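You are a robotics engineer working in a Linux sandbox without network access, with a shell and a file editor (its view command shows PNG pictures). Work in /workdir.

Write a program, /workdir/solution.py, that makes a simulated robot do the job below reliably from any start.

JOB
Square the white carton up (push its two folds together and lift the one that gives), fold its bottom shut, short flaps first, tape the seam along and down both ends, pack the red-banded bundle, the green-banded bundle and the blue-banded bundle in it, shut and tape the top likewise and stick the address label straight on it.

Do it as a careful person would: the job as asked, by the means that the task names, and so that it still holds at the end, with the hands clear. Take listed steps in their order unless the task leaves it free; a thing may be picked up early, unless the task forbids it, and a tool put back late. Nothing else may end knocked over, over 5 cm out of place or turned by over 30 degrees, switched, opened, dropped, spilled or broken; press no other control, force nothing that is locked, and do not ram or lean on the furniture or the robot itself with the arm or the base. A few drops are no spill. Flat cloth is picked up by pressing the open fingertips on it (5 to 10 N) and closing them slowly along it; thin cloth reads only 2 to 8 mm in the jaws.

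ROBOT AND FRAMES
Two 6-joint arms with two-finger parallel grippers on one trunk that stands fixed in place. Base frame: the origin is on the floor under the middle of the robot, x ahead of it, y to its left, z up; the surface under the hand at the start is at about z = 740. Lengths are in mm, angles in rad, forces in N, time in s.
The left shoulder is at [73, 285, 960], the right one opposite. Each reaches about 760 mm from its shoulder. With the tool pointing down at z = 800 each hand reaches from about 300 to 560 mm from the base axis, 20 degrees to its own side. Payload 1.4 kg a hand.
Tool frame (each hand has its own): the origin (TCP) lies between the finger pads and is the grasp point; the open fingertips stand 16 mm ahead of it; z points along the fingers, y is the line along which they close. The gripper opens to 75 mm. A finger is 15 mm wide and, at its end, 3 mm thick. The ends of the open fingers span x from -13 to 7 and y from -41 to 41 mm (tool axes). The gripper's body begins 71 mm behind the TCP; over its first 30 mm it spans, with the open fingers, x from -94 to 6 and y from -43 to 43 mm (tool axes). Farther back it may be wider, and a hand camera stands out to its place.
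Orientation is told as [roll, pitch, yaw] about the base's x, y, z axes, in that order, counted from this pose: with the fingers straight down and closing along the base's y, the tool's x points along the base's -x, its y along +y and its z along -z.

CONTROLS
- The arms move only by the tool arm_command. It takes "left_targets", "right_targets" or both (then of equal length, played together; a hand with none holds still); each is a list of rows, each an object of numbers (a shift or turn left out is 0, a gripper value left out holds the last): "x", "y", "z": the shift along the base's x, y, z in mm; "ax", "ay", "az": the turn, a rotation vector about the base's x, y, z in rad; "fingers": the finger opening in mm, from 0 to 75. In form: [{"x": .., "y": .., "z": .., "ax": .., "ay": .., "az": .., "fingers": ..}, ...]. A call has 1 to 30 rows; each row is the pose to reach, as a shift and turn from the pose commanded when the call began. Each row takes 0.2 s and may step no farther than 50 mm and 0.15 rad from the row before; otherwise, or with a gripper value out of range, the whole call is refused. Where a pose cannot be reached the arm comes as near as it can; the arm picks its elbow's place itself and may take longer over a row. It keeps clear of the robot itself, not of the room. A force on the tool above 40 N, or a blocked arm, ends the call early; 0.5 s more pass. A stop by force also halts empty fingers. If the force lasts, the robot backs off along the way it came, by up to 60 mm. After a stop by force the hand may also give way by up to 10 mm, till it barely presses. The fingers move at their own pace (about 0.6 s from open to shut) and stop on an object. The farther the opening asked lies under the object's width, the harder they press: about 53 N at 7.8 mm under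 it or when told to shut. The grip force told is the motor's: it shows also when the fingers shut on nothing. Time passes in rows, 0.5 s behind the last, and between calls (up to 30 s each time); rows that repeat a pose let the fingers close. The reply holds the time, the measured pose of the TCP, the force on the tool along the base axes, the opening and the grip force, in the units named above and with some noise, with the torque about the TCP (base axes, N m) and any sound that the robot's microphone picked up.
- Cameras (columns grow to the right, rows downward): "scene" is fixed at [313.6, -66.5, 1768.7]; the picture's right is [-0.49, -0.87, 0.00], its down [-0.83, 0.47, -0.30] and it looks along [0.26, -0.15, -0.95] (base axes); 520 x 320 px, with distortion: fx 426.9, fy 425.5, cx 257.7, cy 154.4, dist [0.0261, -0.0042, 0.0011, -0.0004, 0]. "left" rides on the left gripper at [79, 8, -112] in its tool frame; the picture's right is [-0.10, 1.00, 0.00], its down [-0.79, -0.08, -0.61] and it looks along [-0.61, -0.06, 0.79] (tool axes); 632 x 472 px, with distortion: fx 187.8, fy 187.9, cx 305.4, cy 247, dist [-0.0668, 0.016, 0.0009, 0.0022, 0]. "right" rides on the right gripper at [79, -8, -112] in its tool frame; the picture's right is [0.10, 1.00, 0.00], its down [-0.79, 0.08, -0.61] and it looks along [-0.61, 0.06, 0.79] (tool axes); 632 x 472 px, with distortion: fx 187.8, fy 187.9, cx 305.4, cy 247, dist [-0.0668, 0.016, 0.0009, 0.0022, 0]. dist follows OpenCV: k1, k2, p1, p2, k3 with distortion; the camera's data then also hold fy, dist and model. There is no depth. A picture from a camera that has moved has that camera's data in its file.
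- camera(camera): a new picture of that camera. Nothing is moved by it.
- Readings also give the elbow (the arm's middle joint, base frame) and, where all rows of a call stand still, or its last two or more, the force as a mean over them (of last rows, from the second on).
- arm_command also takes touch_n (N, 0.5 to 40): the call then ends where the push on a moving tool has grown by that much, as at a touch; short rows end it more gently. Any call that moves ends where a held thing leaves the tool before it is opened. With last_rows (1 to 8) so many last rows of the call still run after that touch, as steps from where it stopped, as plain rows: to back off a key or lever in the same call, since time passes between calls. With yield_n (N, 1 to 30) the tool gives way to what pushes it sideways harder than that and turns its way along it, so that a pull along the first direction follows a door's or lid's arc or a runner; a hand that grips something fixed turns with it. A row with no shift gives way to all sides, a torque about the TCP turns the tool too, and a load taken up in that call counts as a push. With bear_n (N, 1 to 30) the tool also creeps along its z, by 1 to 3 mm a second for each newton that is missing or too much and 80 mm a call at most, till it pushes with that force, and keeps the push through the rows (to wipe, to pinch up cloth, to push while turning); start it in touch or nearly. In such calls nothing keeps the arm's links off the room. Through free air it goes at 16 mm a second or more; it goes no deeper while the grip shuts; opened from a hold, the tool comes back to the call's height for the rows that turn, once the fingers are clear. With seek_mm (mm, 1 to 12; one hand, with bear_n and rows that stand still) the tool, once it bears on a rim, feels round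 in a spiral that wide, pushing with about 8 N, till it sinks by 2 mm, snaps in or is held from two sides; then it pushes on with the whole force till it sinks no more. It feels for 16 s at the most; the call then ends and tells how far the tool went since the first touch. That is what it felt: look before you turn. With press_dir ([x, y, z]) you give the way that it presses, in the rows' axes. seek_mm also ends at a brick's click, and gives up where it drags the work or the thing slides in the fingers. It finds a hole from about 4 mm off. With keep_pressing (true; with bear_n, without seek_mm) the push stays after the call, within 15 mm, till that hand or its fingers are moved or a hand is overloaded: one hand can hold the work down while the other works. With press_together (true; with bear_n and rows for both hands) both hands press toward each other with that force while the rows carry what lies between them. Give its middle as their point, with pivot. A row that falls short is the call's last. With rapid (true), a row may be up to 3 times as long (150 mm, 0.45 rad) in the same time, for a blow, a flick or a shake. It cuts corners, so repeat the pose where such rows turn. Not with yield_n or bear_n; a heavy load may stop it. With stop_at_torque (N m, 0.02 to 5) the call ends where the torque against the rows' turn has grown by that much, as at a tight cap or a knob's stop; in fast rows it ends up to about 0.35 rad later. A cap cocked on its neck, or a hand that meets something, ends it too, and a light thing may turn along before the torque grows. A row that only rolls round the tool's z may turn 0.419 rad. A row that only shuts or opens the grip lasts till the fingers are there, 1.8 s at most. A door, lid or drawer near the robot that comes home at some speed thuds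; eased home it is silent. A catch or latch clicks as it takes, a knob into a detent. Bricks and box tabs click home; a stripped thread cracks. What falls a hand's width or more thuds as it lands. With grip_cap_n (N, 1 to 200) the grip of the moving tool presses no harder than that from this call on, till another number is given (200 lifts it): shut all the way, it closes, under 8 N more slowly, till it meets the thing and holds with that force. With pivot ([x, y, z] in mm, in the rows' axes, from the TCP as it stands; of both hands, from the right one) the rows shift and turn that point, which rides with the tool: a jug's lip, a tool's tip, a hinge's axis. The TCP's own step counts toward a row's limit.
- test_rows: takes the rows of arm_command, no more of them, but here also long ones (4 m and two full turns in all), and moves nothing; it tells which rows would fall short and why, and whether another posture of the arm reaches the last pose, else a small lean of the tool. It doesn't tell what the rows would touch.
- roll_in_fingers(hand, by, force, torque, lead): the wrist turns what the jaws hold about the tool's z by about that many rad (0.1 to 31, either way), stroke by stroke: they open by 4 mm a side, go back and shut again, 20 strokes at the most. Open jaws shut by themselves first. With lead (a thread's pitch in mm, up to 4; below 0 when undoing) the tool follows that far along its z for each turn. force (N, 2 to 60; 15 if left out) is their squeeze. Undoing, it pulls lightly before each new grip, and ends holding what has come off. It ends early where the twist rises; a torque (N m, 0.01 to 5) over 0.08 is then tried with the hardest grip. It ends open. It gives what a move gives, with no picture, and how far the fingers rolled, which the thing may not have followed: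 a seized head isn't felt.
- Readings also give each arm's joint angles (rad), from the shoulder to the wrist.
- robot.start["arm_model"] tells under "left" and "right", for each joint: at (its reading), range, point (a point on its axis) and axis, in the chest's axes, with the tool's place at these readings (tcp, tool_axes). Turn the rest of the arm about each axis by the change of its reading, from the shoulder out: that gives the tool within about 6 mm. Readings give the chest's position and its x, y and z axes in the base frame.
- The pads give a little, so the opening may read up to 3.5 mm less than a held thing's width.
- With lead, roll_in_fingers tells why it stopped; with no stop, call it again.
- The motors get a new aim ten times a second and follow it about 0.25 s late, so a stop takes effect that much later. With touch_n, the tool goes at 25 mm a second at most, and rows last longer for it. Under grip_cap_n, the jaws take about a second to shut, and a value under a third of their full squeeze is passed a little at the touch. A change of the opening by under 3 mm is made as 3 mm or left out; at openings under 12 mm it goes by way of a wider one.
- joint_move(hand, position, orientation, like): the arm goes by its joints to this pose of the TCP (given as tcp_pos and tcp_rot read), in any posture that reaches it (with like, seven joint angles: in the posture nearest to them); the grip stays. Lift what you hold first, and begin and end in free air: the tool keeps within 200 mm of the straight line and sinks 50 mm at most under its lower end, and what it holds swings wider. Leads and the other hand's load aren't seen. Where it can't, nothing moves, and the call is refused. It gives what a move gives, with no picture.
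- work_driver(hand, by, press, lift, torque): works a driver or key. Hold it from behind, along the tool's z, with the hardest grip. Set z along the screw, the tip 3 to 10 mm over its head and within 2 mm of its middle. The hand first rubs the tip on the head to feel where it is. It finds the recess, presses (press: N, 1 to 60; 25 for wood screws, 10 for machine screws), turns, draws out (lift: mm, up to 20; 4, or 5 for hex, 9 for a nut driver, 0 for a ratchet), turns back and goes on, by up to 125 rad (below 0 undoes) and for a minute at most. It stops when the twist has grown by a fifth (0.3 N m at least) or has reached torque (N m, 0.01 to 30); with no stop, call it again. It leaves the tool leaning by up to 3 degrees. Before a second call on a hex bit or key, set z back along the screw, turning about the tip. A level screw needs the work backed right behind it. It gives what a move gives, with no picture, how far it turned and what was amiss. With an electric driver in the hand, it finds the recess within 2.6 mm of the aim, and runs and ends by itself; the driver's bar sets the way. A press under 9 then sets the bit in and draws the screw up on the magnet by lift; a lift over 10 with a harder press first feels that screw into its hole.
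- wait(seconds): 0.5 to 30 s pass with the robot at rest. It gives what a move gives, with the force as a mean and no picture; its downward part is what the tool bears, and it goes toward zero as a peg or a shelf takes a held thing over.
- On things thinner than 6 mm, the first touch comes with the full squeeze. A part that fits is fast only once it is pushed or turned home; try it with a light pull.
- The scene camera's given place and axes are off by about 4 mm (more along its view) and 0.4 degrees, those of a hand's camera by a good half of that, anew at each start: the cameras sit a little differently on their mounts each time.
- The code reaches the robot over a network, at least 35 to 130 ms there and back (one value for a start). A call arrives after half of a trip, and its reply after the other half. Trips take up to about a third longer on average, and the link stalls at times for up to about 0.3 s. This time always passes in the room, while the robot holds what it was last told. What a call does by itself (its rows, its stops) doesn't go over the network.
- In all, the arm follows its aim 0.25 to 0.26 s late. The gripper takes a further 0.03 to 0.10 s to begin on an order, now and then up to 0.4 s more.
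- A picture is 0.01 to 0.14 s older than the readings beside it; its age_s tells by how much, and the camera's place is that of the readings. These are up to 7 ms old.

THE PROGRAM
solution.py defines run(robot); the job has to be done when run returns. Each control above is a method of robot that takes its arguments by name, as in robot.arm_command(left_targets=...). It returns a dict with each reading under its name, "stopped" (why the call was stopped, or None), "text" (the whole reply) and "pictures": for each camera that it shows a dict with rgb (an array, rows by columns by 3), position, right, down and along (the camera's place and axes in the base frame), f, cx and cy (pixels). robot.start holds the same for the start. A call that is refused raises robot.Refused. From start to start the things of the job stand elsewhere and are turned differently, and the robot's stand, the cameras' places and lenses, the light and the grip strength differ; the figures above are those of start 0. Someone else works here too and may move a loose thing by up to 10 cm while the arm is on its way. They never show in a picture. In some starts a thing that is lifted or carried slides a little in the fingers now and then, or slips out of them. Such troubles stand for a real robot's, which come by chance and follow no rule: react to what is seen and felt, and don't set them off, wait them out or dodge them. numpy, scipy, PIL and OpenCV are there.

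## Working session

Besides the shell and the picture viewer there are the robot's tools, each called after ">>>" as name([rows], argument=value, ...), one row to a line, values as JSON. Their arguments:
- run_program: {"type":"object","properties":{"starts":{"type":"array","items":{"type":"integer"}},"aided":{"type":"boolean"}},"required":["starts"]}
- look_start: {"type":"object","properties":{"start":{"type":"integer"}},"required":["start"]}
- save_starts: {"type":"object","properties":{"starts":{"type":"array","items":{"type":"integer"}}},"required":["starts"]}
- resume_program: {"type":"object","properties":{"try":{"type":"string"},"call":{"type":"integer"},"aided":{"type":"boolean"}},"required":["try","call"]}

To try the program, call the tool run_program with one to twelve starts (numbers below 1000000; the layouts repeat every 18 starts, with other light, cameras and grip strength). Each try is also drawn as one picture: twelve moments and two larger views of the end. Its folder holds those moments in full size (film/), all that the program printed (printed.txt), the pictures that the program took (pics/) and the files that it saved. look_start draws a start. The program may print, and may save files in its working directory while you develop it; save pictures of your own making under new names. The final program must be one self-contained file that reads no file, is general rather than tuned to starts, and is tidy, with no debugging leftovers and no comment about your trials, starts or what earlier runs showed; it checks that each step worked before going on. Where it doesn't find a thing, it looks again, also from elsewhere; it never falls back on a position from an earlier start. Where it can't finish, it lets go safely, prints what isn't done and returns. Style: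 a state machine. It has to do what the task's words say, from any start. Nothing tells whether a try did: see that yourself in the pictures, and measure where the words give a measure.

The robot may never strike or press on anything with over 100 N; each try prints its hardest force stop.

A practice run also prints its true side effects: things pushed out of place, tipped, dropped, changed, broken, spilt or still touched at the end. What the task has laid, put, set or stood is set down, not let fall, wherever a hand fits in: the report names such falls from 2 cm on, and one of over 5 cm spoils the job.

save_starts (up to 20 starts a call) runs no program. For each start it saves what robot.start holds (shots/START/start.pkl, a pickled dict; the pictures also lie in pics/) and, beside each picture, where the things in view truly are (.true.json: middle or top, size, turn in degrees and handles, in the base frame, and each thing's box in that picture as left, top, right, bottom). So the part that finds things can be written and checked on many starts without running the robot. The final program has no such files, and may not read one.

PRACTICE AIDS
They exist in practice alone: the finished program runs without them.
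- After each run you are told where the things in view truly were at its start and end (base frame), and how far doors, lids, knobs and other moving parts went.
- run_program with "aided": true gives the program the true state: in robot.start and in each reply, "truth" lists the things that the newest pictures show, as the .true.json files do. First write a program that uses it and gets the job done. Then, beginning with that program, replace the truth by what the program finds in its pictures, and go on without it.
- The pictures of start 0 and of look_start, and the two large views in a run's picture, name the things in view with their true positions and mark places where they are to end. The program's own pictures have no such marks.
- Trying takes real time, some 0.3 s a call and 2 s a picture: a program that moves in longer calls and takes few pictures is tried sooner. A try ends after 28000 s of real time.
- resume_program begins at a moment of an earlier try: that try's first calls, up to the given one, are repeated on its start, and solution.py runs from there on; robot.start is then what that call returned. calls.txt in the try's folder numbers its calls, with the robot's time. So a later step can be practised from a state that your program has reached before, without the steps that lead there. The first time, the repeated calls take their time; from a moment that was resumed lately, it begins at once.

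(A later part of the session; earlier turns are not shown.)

```bash
cd /workdir && ls && wc -l src/*.py && cat src/a_core.py
```

```text
__pycache__
an
crop.py
dev
dry.py
film.py
go.sh
kin0.py
lg.py
mk.py
mk.sh
p2.sh
p3.sh
pics
pr.sh
runs
shots
show.py
solution.py
src
start0
v
   275 src/a_core.py
   263 src/b_body.py
   168 src/c_see.py
    53 src/d_carton.py
   143 src/dbg.py
    11 src/e10.py
    34 src/e11.py
    34 src/e12.py
    23 src/e13.py
    17 src/e14.py
    24 src/e15.py
    13 src/e16.py
    19 src/e17.py
    16 src/e18.py
    28 src/e19.py
    29 src/e20.py
    24 src/e21.py
    19 src/e22.py
    23 src/e23.py
    30 src/e24.py
    22 src/e25.py
    20 src/e26.py
    30 src/e27.py
     4 src/e28.py
     8 src/e29.py
    13 src/e30.py
    11 src/e31.py
    14 src/e32.py
     9 src/e33.py
    15 src/e34.py
    11 src/e35.py
    13 src/e36.py
    10 src/e37.py
    12 src/e38.py
     6 src/e39.py
    16 src/e40.py
    10 src/e41.py
    11 src/e42.py
    13 src/e43.py
    10 src/e44.py
    13 src/e45.py
    12 src/e46.py
    19 src/e47.py
    12 src/e48.py
     8 src/e49.py
     6 src/e50.py
    23 src/e51.py
    20 src/e52.py
     7 src/e53.py
    23 src/e54.py
    12 src/e55.py
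     7 src/e56.py
     8 src/e57.py
    10 src/e58.py
     7 src/e59.py
    11 src/e60.py
    34 src/e7.py
    21 src/e8.py
    27 src/e9.py
    18 src/off.py
    40 src/x_flip.py
    70 src/x_fold.py
    64 src/x_gun.py
    42 src/x_iron.py
     9 src/x_label.py
    43 src/x_lib.py
    98 src/x_pack.py
    49 src/x_pinch.py
    44 src/x_shut.py
  2261 total
import math

import cv2
import numpy as np
from scipy.ndimage import map_coordinates
from scipy.spatial.transform import Rotation

X, Y, Z = np.eye(3)
TABLE = 740.0
DEG = math.pi / 180


class Failed(Exception):
    """A step could not be done."""


# ---------------------------------------------------------------- geometry

def norm(v):
    return np.linalg.norm(v, axis=-1)


def unit(v):
    v = np.asarray(v, float)
    return v / norm(v)[..., None]


def turn(v):
    """Rotation matrix of a rotation vector (or of an array of them)."""
    return Rotation.from_rotvec(np.asarray(v, float)).as_matrix()


def turn_of(R):
    return Rotation.from_matrix(R).as_rotvec()


def about(axis, angle):
    """Rotation matrices about one unit axis."""
    K = np.array([[0, -axis[2], axis[1]], [axis[2], 0, -axis[0]], [-axis[1], axis[0], 0]], float)
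    angle = np.asarray(angle, float)[..., None, None]
    return np.eye(3) + np.sin(angle) * K + (1 - np.cos(angle)) * (K @ K)


def wrap(angle):
    return (angle + math.pi) % (2 * math.pi) - math.pi


def axes(z, x=None, y=None):
    """Rotation matrix with this z axis and, as nearly as can be, this x or y axis."""
    z = unit(z)
    if x is None:
        x = np.cross(y, z)
    x = unit(x - z * np.dot(x, z))
    return np.column_stack([x, np.cross(z, x), z])


class Pose:
    """A rigid placement; p and R may carry leading array dimensions."""

    def __init__(self, p=(0, 0, 0), R=np.eye(3)):
        self.p, self.R = np.array(p, float), np.array(R, float)

    def __matmul__(self, other):
        return Pose(self.p + (self.R @ other.p[..., None])[..., 0], self.R @ other.R)

    def __add__(self, shift):
        return Pose(self.p + shift, self.R)

    def __getitem__(self, index):
        return Pose(self.p[index], self.R[index])

    def inverse(self):
        back = np.swapaxes(self.R, -1, -2)
        return Pose(-(back @ self.p[..., None])[..., 0], back)

    def at(self, points):
        """Points of this frame in the outer frame."""
        points = np.asarray(points, float)
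        if points.ndim == 1:
            return self.R @ points + self.p
        return points @ np.swapaxes(self.R, -1, -2) + self.p[..., None, :]

    def local(self, points):
        return (np.asarray(points, float) - self.p) @ self.R

    def nudged(self, change):
        """Shifted by change[:3] and turned by change[3:] (degrees), both in its own axes."""
        return self @ Pose(change[:3], turn(np.asarray(change[3:6]) * DEG))

    def toward(self, other, part):
        return Pose(self.p + part * (other.p - self.p), turn(part * turn_of(other.R @ self.R.T)) @ self.R)

    def gap(self, other):
        return norm(other.p - self.p), norm(turn_of(other.R @ self.R.T))


def flat_pose(x, y, yaw, z=TABLE):
    return Pose([x, y, z], about(Z, yaw))


def yaw_of(pose):
    return math.atan2(pose.R[1, 0], pose.R[0, 0])


class Block:
    """An oriented box that the arms keep clear of."""

    def __init__(self, pose, size):
        self.pose, self.half = pose, np.asarray(size, float) / 2

    def distance(self, points):
        d = np.abs(self.pose.local(points)) - self.half
        return norm(np.maximum(d, 0)) + np.minimum(d.max(-1), 0)


def block(pose, low, high):
    low, high = np.array(low, float), np.array(high, float)
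    return Block(pose @ Pose((low + high) / 2), high - low)


def solve(residual, x, prior, scale, rounds=5):
    """Robust least squares. prior holds the spread allowed to each unknown around its first value."""
    x = np.array(x, float)
    first, prior = x.copy(), np.asarray(prior, float)
    for k in range(rounds):
        r = residual(x)
        if k % 3 == 0:
            J = np.array([(residual(x + 0.01 * e) - r) / 0.01 for e in np.eye(len(x))]).T
        width = scale * max(1.0, 2.0 ** (rounds - 3 - k))
        weight = 1 / (width ** 2 + r ** 2)
        H = J.T @ (J * weight[:, None]) + np.diag(prior ** -2.0)
        x -= np.linalg.solve(H, J.T @ (weight * r) + (x - first) / prior ** 2)
    return x, np.sqrt(np.diag(np.linalg.inv(H)))


# ---------------------------------------------------------------- arm model

LOW = np.array([-2.583, -1.536, 0.035, -1.536, 0.035, -2.059])
HIGH = np.array([3.019, 2.059, 3.054, 1.536, 3.107, 2.059])
STIFFNESS = np.array([80, 80, 80, 10, 10, 10.0])               # N m per rad, of the joint servos
FLEX = np.array([0.08, 0.08, 0.03, 0.35, 0.35, 0.35]) * DEG    # rad per N m, unseen by the encoders
PLAY = np.array([0, 0, 0, 0.13, 0.13, 0]) * DEG
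UPPER_ARM, FOREARM, ELBOW_BEND = 264.0, math.hypot(245, 60), math.atan2(60, 245)
WRIST_TO_TOOL = np.array([44.0, 0, 166.3])
TIP = np.array([0, 0, 16.0])
READ_UPRIGHT = np.diag([-1.0, 1.0, -1.0])


def hand_balls(opening):
    """The gripper and its camera as balls (x, y, z, radius) in the tool frame."""
    balls = []
    for side in (1, -1):
        for z, xs, r in ((14, (-6, 4), 2), (5, (-13, -4, 4), 3), (-7, (-22, -9, 3), 4.5), (-21, (-32, -15, 1), 7),
                         (-37, (-46, -24, -2), 10), (-58, (-80, -55, -30, -5), 14)):
            balls += [(x, side * (opening / 2 + r), z, r) for x in xs]
        balls += [(x, side * 26, -86, 19) for x in (-77, -44, -11)]
    balls += [(x, 0, -86, 19) for x in (-77, -11)] + [(-44, 0, z, 35) for z in (-120, -155, -190)]
    balls += [(10, 0, -125, 14), (40, 0, -125, 14), (82, -9, -120, 24), (82, 9, -120, 24)]
    return np.array(balls, float)


class Arm:
    """One arm: its kinematics, what was last read from it, and how far these readings are off."""

    def __init__(self, name):
        self.name, self.side = name, 1 if name == 'left' else -1
        self.base = np.array([60.0, 300.0 * self.side, 960.0])
        self.tool_axes = np.array([[1.0, 0, 0], [0, 0, -self.side], [0, self.side, 0]])
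        self.errors = np.zeros(15)      # joint zeros (deg), base shift (mm), camera mount (mm, deg)
        self.load = np.zeros((0, 4))    # what the hand holds, as balls in the tool frame
        self.weight = (0.0, TIP)        # its weight, and where in the tool frame that acts
        self.fingers = 75.0
        self.trim = np.zeros(6)
        self.q = self.read = self.sent = self.aim = self.force = self.opening = self.squeeze = None

    def chain(self, q):
        """Tool pose, joint places and joint axes for joint angles (or an array of them)."""
        q = np.asarray(q, float)
        R0 = about(Z, -self.side * q[..., 0])
        R1, R2, R3 = (R0 @ about(Y, q[..., 1:k].sum(-1)) for k in (2, 3, 4))
        R4 = R3 @ about(-self.side * X, q[..., 4])
        R = R4 @ about(Y, q[..., 5]) @ self.tool_axes
        shoulder = self.base + 20 * R0[..., 0]
        elbow = shoulder + UPPER_ARM * R1[..., 2]
        wrist = elbow + R2 @ np.array([-60.0, 0, 245])
        cross = wrist + 74 * R3[..., 2]
        places = np.stack([shoulder - 20 * R0[..., 0], shoulder, elbow, wrist, cross, cross], -2)
        ways = np.stack([-self.side * R0[..., 2], R0[..., 1], R0[..., 1], R0[..., 1],
                         -self.side * R3[..., 0], R4[..., 1]], -2)
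        return Pose(cross + R @ WRIST_TO_TOOL, R), places, ways

    def tool(self, q):
        return self.chain(q)[0]

    @staticmethod
    def outreach(q):
        """How far the wrist's crossing lies in front of the arm's first axis; 0 for an elbow near straight."""
        upper, fore = q[..., 1], q[..., 1] + q[..., 2] - ELBOW_BEND
        out = 20 + UPPER_ARM * np.sin(upper) + FOREARM * np.sin(fore) + 74 * np.sin(q[..., 1:4].sum(-1))
        return out * (fore - upper > 0.2)

    def joints(self, pose):
        """Joint angles for a tool pose (or an array of them), and their least room to a limit."""
        d = pose.p - pose.R @ WRIST_TO_TOOL - self.base
        heading = np.arctan2(d[..., 1], d[..., 0])
        R = about(Z, -heading) @ pose.R
        q4 = np.arccos(np.clip(-self.side * R[..., 1, 2], -1, 1))
        pitch = np.arctan2(R[..., 0, 2], R[..., 2, 2])
        roll = about(-self.side * X, -q4) @ about(Y, -pitch) @ R @ self.tool_axes.T
        out = np.hypot(d[..., 0], d[..., 1]) - 20 - 74 * np.sin(pitch)
        up = d[..., 2] - 74 * np.cos(pitch)
        c = (out ** 2 + up ** 2 - UPPER_ARM ** 2 - FOREARM ** 2) / (2 * UPPER_ARM * FOREARM)
        bend = np.arccos(np.clip(c, -1, 1))
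        q1 = np.arctan2(out, up) - np.arctan2(FOREARM * np.sin(bend), UPPER_ARM + FOREARM * np.cos(bend))
        q2 = bend + ELBOW_BEND
        q = np.stack([-self.side * heading, q1, q2, wrap(pitch - q1 - q2), q4,
                      np.arctan2(roll[..., 0, 2], roll[..., 0, 0])], -1)
        room = np.minimum(np.minimum(q - LOW, HIGH - q).min(-1), bend - 0.25 - 3 * np.maximum(c - 1, 0))
        return q, room

    def torques(self, q, force, point, moment=(0, 0, 0)):
        """Joint torques (N m) that a force at a point of the tool and a moment (N mm) give."""
        tool, places, ways = self.chain(q)
        return (ways * (np.cross(tool.at(point) - places, force) + moment)).sum(-1) / 1000

    def sag(self, q, outside=0.0):
        """How far the links bend beyond the encoders, under their weight and outside torques."""
        tool, places, ways = self.chain(q)
        masses = ((1.24, (places[1] + places[2]) / 2), (0.85, (places[2] + places[3]) / 2),
                  (0.46, 0.3 * places[3] + 0.7 * places[4]), (0.35, tool.at([-44, 0, -160])),
                  (0.6, tool.at([-35, 0, -90])))
        torque = np.zeros(6) + outside
        for k, (mass, centre) in enumerate(masses):
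            torque[:k + 2] += (ways * np.cross(centre - places, -9.81e-3 * mass * Z)).sum(-1)[:k + 2]
        return FLEX * torque + PLAY * np.tanh(torque / 0.05)

    def order(self, q, torque=0.0):
        """The joint command that holds the arm at q, carries its load and exerts these torques."""
        torque = torque + self.torques(q, self.weight[0] * Z, self.weight[1])
        return q - self.sag(q, -torque) + torque / STIFFNESS + self.trim

    def row(self, pose, fingers):
        """A row of arm_command that leads to a pose."""
        values = np.r_[pose.p - self.sent.p, turn_of(pose.R @ self.sent.R.T)]
        row = dict(zip(('x', 'y', 'z', 'ax', 'ay', 'az'), map(float, values)))
        if fingers is not None:
            row['fingers'] = self.fingers = float(fingers)
        return row

    def bent(self):
        """The joints as read, with the bending that the present load gives."""
        strain = self.q - self.joints(self.sent)[0]
        strain -= np.clip(strain, -0.7 * DEG, 0.7 * DEG)
        return self.q + self.sag(self.q, strain * STIFFNESS)

    def true_pose(self, bent=None, errors=None):
        bent = self.bent() if bent is None else bent
        errors = self.errors if errors is None else errors
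        return self.tool(bent + errors[:6] * DEG) + errors[6:9]

    def reach(self, pose):
        """The readings at which the tool truly stands at this pose, and their room to the limits."""
        q, room = self.joints(pose + -self.errors[6:9])
        q = q - self.errors[:6] * DEG
        return q, np.minimum(room, np.minimum(q - LOW, HIGH - q).min(-1))

    def balls(self, q, opening=None, load=None):
        """Centres and radii of balls that fill the arm and its load, for readings q."""
        tool, places, _ = self.chain(np.asarray(q) + self.errors[:6] * DEG)
        hand = np.vstack([hand_balls(self.fingers if opening is None else opening),
                          self.load if load is None else load])
        links = [places[..., a, :] * (1 - t) + places[..., a + 1, :] * t
                 for a, t in ((1, 0.45), (1, 0.7), (1, 1), (2, 0.25), (2, 0.5), (2, 0.75), (2, 1), (3, 0.6))]
        centres = np.concatenate([np.stack(links, -2), tool.at(hand[:, :3])], -2) + self.errors[6:9]
        return centres, np.r_[42, 42, 52, 48, 44, 40, 42, 40, hand[:, 3]]
```

```bash
cd /workdir && cat src/b_body.py
```

```text
# ---------------------------------------------------------------- moving

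SHELF_TOP = 856.0
SHELF = block(Pose(), (-130, -390, 835), (145, 390, SHELF_TOP))
TRUNK = block(Pose(), (-130, -390, 835), (145, 390, 900))       # what the robot keeps its links out of
MAST = block(Pose(), (-125, -45, 900), (-35, 45, 1800))
ROW_MM, ROW_RAD = 46.0, 0.135
NEAR_TIP = np.clip(20 + 0.3 * hand_balls(0)[:, 2], 0, None)     # room that the fingers need not keep at work


def all_turns(directions=200, rolls=12):
    """Orientations spread evenly over all that there are."""
    k = np.arange(directions) + 0.5
    up, around = 1 - 2 * k / directions, k * math.pi * (3 - math.sqrt(5))
    ring = np.sqrt(1 - up ** 2)
    frames = np.array([axes(z, x=X) for z in np.column_stack([ring * np.cos(around), ring * np.sin(around), up])])
    return (frames[:, None] @ about(Z, np.arange(rolls) * 2 * math.pi / rolls)).reshape(-1, 3, 3)


TURNS = all_turns()


def padded(radii):
    """The radii of an arm's balls with the room that the robot keeps between its arms' links."""
    return radii + np.where(radii >= 35, 24, np.where(radii >= 19, 14, 4))


class Step:
    """Where the tool is to be, the force that it is to exert at a point of it, and the opening."""

    def __init__(self, pose, push=None, fingers=None, point=TIP, moment=(0, 0, 0)):
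        self.pose, self.push, self.fingers, self.point, self.moment = pose, push, fingers, point, moment


class Body:
    """Both arms, moved in terms of where the tools truly are."""

    def __init__(self, robot):
        self.robot = robot
        self.left, self.right = Arm('left'), Arm('right')
        self.arms = (self.left, self.right)
        self.things = {}
        self.random = np.random.default_rng(1)
        self.note(robot.start)
        for arm in self.arms:
            arm.fingers = min(arm.opening, 75.0)
            self.rebase(arm)

    def other(self, arm):
        return self.right if arm is self.left else self.left

    def note(self, reply):
        for arm in self.arms:
            if arm.name + '_tcp_pos' in reply:
                R = Rotation.from_euler('xyz', reply[arm.name + '_tcp_rot']).as_matrix() @ READ_UPRIGHT
                arm.read = Pose(reply[arm.name + '_tcp_pos'], R)
                arm.q = arm.joints(arm.read)[0]
                arm.force = np.array(reply[arm.name + '_contact_force'], float)
                arm.opening, arm.squeeze = reply[arm.name + '_opening'], reply[arm.name + '_grasp_force']
        return reply

    def rebase(self, arm):
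        """Takes the pose as read for the commanded one, as the robot does after a stop."""
        arm.sent, arm.trim = arm.read, np.zeros(6)
        arm.aim = Step(arm.true_pose())

    def command(self, arm, step):
        """The joint command that brings about a step."""
        q, room = arm.reach(step.pose)
        if room < -0.03:
            raise Failed(f'the {arm.name} arm cannot reach {np.round(step.pose.p)}')
        return arm.order(q, 0.0 if step.push is None else arm.torques(q, step.push, step.point, step.moment))

    def play(self, paths, **options):
        """Sends rows of (joint command, opening), 30 to a call. Gives the reason of a stop, or None."""
        rows = {arm: [(arm.sent, None)] for arm in paths}
        for k in range(max(map(len, paths.values()))):
            aims = {arm: path[min(k, len(path) - 1)] for arm, path in paths.items()}
            legs = {arm: (rows[arm][-1][0], arm.tool(np.clip(q, LOW, HIGH))) for arm, (q, _) in aims.items()}
            count = max(1, math.ceil(max(np.max(np.divide(a.gap(b), (49, 0.147))) for a, b in legs.values())))
            for arm, (a, b) in legs.items():
                rows[arm] += [(a.toward(b, (n + 1) / count), aims[arm][1]) for n in range(count)]
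        for first in range(1, len(rows[arm]), 30):
            targets = {}
            for arm, own in rows.items():
                targets[arm.name + '_targets'] = [arm.row(*aim) for aim in own[first:first + 30]]
                arm.sent = own[first:first + 30][-1][0]
            reply = self.note(self.robot.arm_command(**targets, **options))
            stopped = reply['stopped'] or next((key for key in reply if 'out of reach' in key), None)
            if stopped:
                for arm in paths:
                    self.rebase(arm)
                return stopped
        return None

    def follow(self, steps, speed=120.0, **options):
        """Takes one or both tools along straight lines through their steps, in time with each other."""
        paths = {arm: [] for arm in steps}
        before = {arm: (arm.aim.pose, arm.joints(arm.sent)[0]) for arm in steps}
        for k in range(max(map(len, steps.values()))):
            legs, count = {}, 1
            for arm, own in steps.items():
                step = own[min(k, len(own) - 1)]
                (start, q0), q1 = before[arm], self.command(arm, step)
                legs[arm] = (start, step, q0 - arm.reach(start)[0], q1 - arm.reach(step.pose)[0])
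                for mm, rad in (start.gap(step.pose), arm.tool(q0).gap(arm.tool(q1))):
                    count = max(count, math.ceil(max(mm, 200 * rad) / min(0.2 * speed, 40)),
                                math.ceil(rad / 0.12))
                before[arm] = (step.pose, q1)
            for arm, (start, step, extra0, extra1) in legs.items():
                for part in np.arange(1, count + 1) / count:
                    q = arm.reach(start.toward(step.pose, part))[0]
                    paths[arm].append((q + extra0 + part * (extra1 - extra0), step.fingers))
        for arm, own in steps.items():
            arm.aim = own[-1]
        return self.play(paths, **options)

    def move(self, arm, pose, fingers=None, push=None, point=TIP, speed=120.0, **options):
        return self.follow({arm: [Step(pose, push, fingers, point)]}, speed, **options)

    def shift(self, arm, by, **options):
        return self.move(arm, arm.aim.pose + by, **options)

    def grip(self, arm, fingers, **options):
        """Opens or shuts the fingers where they are, and gives the opening reached."""
        self.play({arm: [(arm.joints(arm.sent)[0], fingers)] * 2}, **options)
        return arm.opening

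    def settle(self, arm, within=0.8, tries=3):
        """Works off what joint friction leaves between the aim and the tool, in free air."""
        for _ in range(tries):
            now = arm.true_pose()
            if norm(now.at(TIP) - arm.aim.pose.at(TIP)) < within:
                break
            arm.trim = np.clip(arm.trim + arm.reach(arm.aim.pose)[0] - arm.reach(now)[0], -0.04, 0.04)
            self.follow({arm: [arm.aim]})

    # ------------------------------------------------------------ finding a way

    def clearance(self, arm, q, opening=None, load=None, ignore=(), other_q=None, touching=False):
        """The least distance of the arm at readings q from the table, the things and the other arm."""
        centres, radii = arm.balls(q, opening, load)
        if touching:
            radii[8:8 + len(NEAR_TIP)] -= NEAR_TIP
        least = (centres[..., 2] - radii).min(-1) - TABLE
        for name, thing in self.things.items():
            if not name.startswith(tuple(ignore)):
                least = np.minimum(least, (thing.distance(centres) - radii).min(-1))
        outer = np.arange(len(radii)) > 2
        for part, which, room in ((SHELF, outer, radii), (MAST, outer, padded(radii) - 8),
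                                  (TRUNK, outer & (radii >= 19), radii + 12)):
            least = np.minimum(least, (part.distance(centres[..., which, :]) - room[which]).min(-1))
        if 'arm' not in ignore:
            other = self.other(arm)
            places = [other.q, other.joints(other.sent)[0]] if other_q is None else other_q
            spots, sizes = other.balls(np.reshape(places, (-1, 6)))
            spots, sizes = spots.reshape(-1, 3), np.tile(padded(sizes), len(spots))
            d = (centres ** 2).sum(-1)[..., None] + (spots ** 2).sum(-1) - 2 * centres @ spots.T
            least = np.minimum(least, (np.sqrt(np.maximum(d, 0)) - sizes - padded(radii)[:, None]).min((-1, -2)))
        own = norm(centres[..., 8:, None, :] - centres[..., None, :5, :]) - radii[8:, None] - radii[:5]
        return np.minimum(least, own.min((-1, -2)) + 20)

    def rate(self, arm, poses, **options):
        """Scores an array of poses by their room to the joint limits and to things; below 0 is unfit."""
        q, room = arm.reach(poses)
        score = np.minimum(room / 0.15, 1)
        fit = room > 0
        if fit.any():
            parts = np.array_split(q[fit], fit.sum() // 300 + 1)
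            free = np.concatenate([self.clearance(arm, part, **options) for part in parts])
            score[fit] = np.minimum(score[fit], free / 20)
        return score

    def fitness(self, arm, spot, turns=TURNS, point=TIP, **options):
        """Scores the orientations in which a point of the tool could be at a spot."""
        return self.rate(arm, Pose(spot - turns @ point, turns), touching=True, **options)

    @staticmethod
    def sequence(scores, turns=TURNS, stiff=0.5):
        """The orientations, one for each array of scores, that score best and differ least."""
        fit = [np.flatnonzero(score > max(score.max() - 0.6, -0.5)) for score in scores]
        if not all(map(len, fit)):
            raise Failed('no posture fits')
        cost, came = (1 - scores[0][fit[0]]) ** 2, []
        for score, before, now in zip(scores[1:], fit, fit[1:]):
            apart = (3 - turns[now].reshape(-1, 9) @ turns[before].reshape(-1, 9).T)    # about the angle squared
            total = cost + stiff * apart * (1 + 4 * apart)
            came.append(total.argmin(1))
            cost = total.min(1) + (1 - score[now]) ** 2
        path = [int(cost.argmin())]
        for back in came[::-1]:
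            path.append(back[path[-1]])
        chosen = [among[k] for among, k in zip(fit, path[::-1])]
        return turns[chosen], min(score[k] for score, k in zip(scores, chosen))

    def way(self, arm, goal, margin, ignore):
        """Corners of a free path in joint space from the arm's aim to the goal."""
        start = arm.reach(arm.aim.pose)[0]
        ends = np.array([start, goal])
        at_ends = np.minimum(self.clearance(arm, ends, ignore=ignore) - 1, margin)
        lever = np.array([550, 550, 420, 260, 190, 120])
        least_out = min(arm.outreach(ends).min() - 20, 110)

        def free(a, b):
            q = np.linspace(a, b, int(np.abs(b - a) @ lever / 14) + 2)
            away = norm((q[:, None] - ends) * lever)
            need = np.minimum(margin, (at_ends + 0.12 * away).min(-1))
            return (arm.outreach(q) >= least_out).all() and all(
                (self.clearance(arm, q[k::4], ignore=ignore) >= need[k::4]).all() for k in range(min(4, len(q))))

        if free(start, goal):
            return [start, goal]
        trees = [[(start, None)], [(goal, None)]]
        for k in range(1500):
            spread = 0.25 + k / 500
            target = np.clip(start + self.random.random() * (goal - start) + self.random.normal(0, spread, 6),
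                             LOW + 0.05, HIGH - 0.05)
            target[0] = np.clip(target[0], ends[:, 0].min() - 0.5, ends[:, 0].max() + 0.5)
            joined = []
            for tree in (trees if k % 2 else trees[::-1]):
                near = int(norm((np.array([node[0] for node in tree]) - target) * lever).argmin())
                if not joined:
                    target = tree[near][0] + (target - tree[near][0]) * min(
                        1.0, 160 / norm((target - tree[near][0]) * lever))
                if not free(tree[near][0], target):
                    break
                tree.append((target, near))
                joined.append(tree)
            if len(joined) == 2:
                halves = []
                for tree in trees:
                    index, half = len(tree) - 1, []
                    while index is not None:
                        half.append(tree[index][0])
                        index = tree[index][1]
                    halves.append(half)
                path = halves[0][::-1] + halves[1][1:]
                for _ in range(40):
                    i, j = sorted(self.random.integers(0, len(path) - 1, 2))
                    a, b = (path[n] + self.random.random() * (path[n + 1] - path[n]) for n in (i, j))
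                    if i < j and free(a, b):
                        path[i + 1:j + 1] = [a, b]
                return path
        raise Failed(f'no free way for the {arm.name} arm')

    def travel(self, arm, pose, fingers=None, margin=18.0, ignore=(), pace=1.0):
        """Goes to a pose through free air, around whatever is known to be in the way."""
        goal, room = arm.reach(pose)
        if room < -0.01:
            raise Failed(f'the {arm.name} arm cannot reach {np.round(pose.p)}')
        corners = self.way(arm, goal, margin, ignore)
        dense = np.vstack([np.linspace(a, b, int(np.abs(b - a).max() / 0.004) + 2)
                           for a, b in zip(corners, corners[1:])])
        tools = arm.tool(dense)
        angles = norm(turn_of(tools.R[1:] @ np.swapaxes(tools.R[:-1], -1, -2)))
        rows = np.r_[0, np.cumsum(np.maximum(norm(np.diff(tools.p, axis=0)) / ROW_MM, angles / ROW_RAD))] / pace
        marks = np.linspace(0, rows[-1], math.ceil(rows[-1]) + 1)
        marks = np.r_[marks[min(1, len(marks) - 1)] / 2, marks[1:-1], max(rows[-1] - 0.2, 0), rows[-1]]
        arm.trim, arm.aim = np.zeros(6), Step(pose)
        path = [dense[min(np.searchsorted(rows, mark), len(dense) - 1)] for mark in np.sort(marks)]
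        return self.play({arm: [(arm.order(q), fingers) for q in path]})
```

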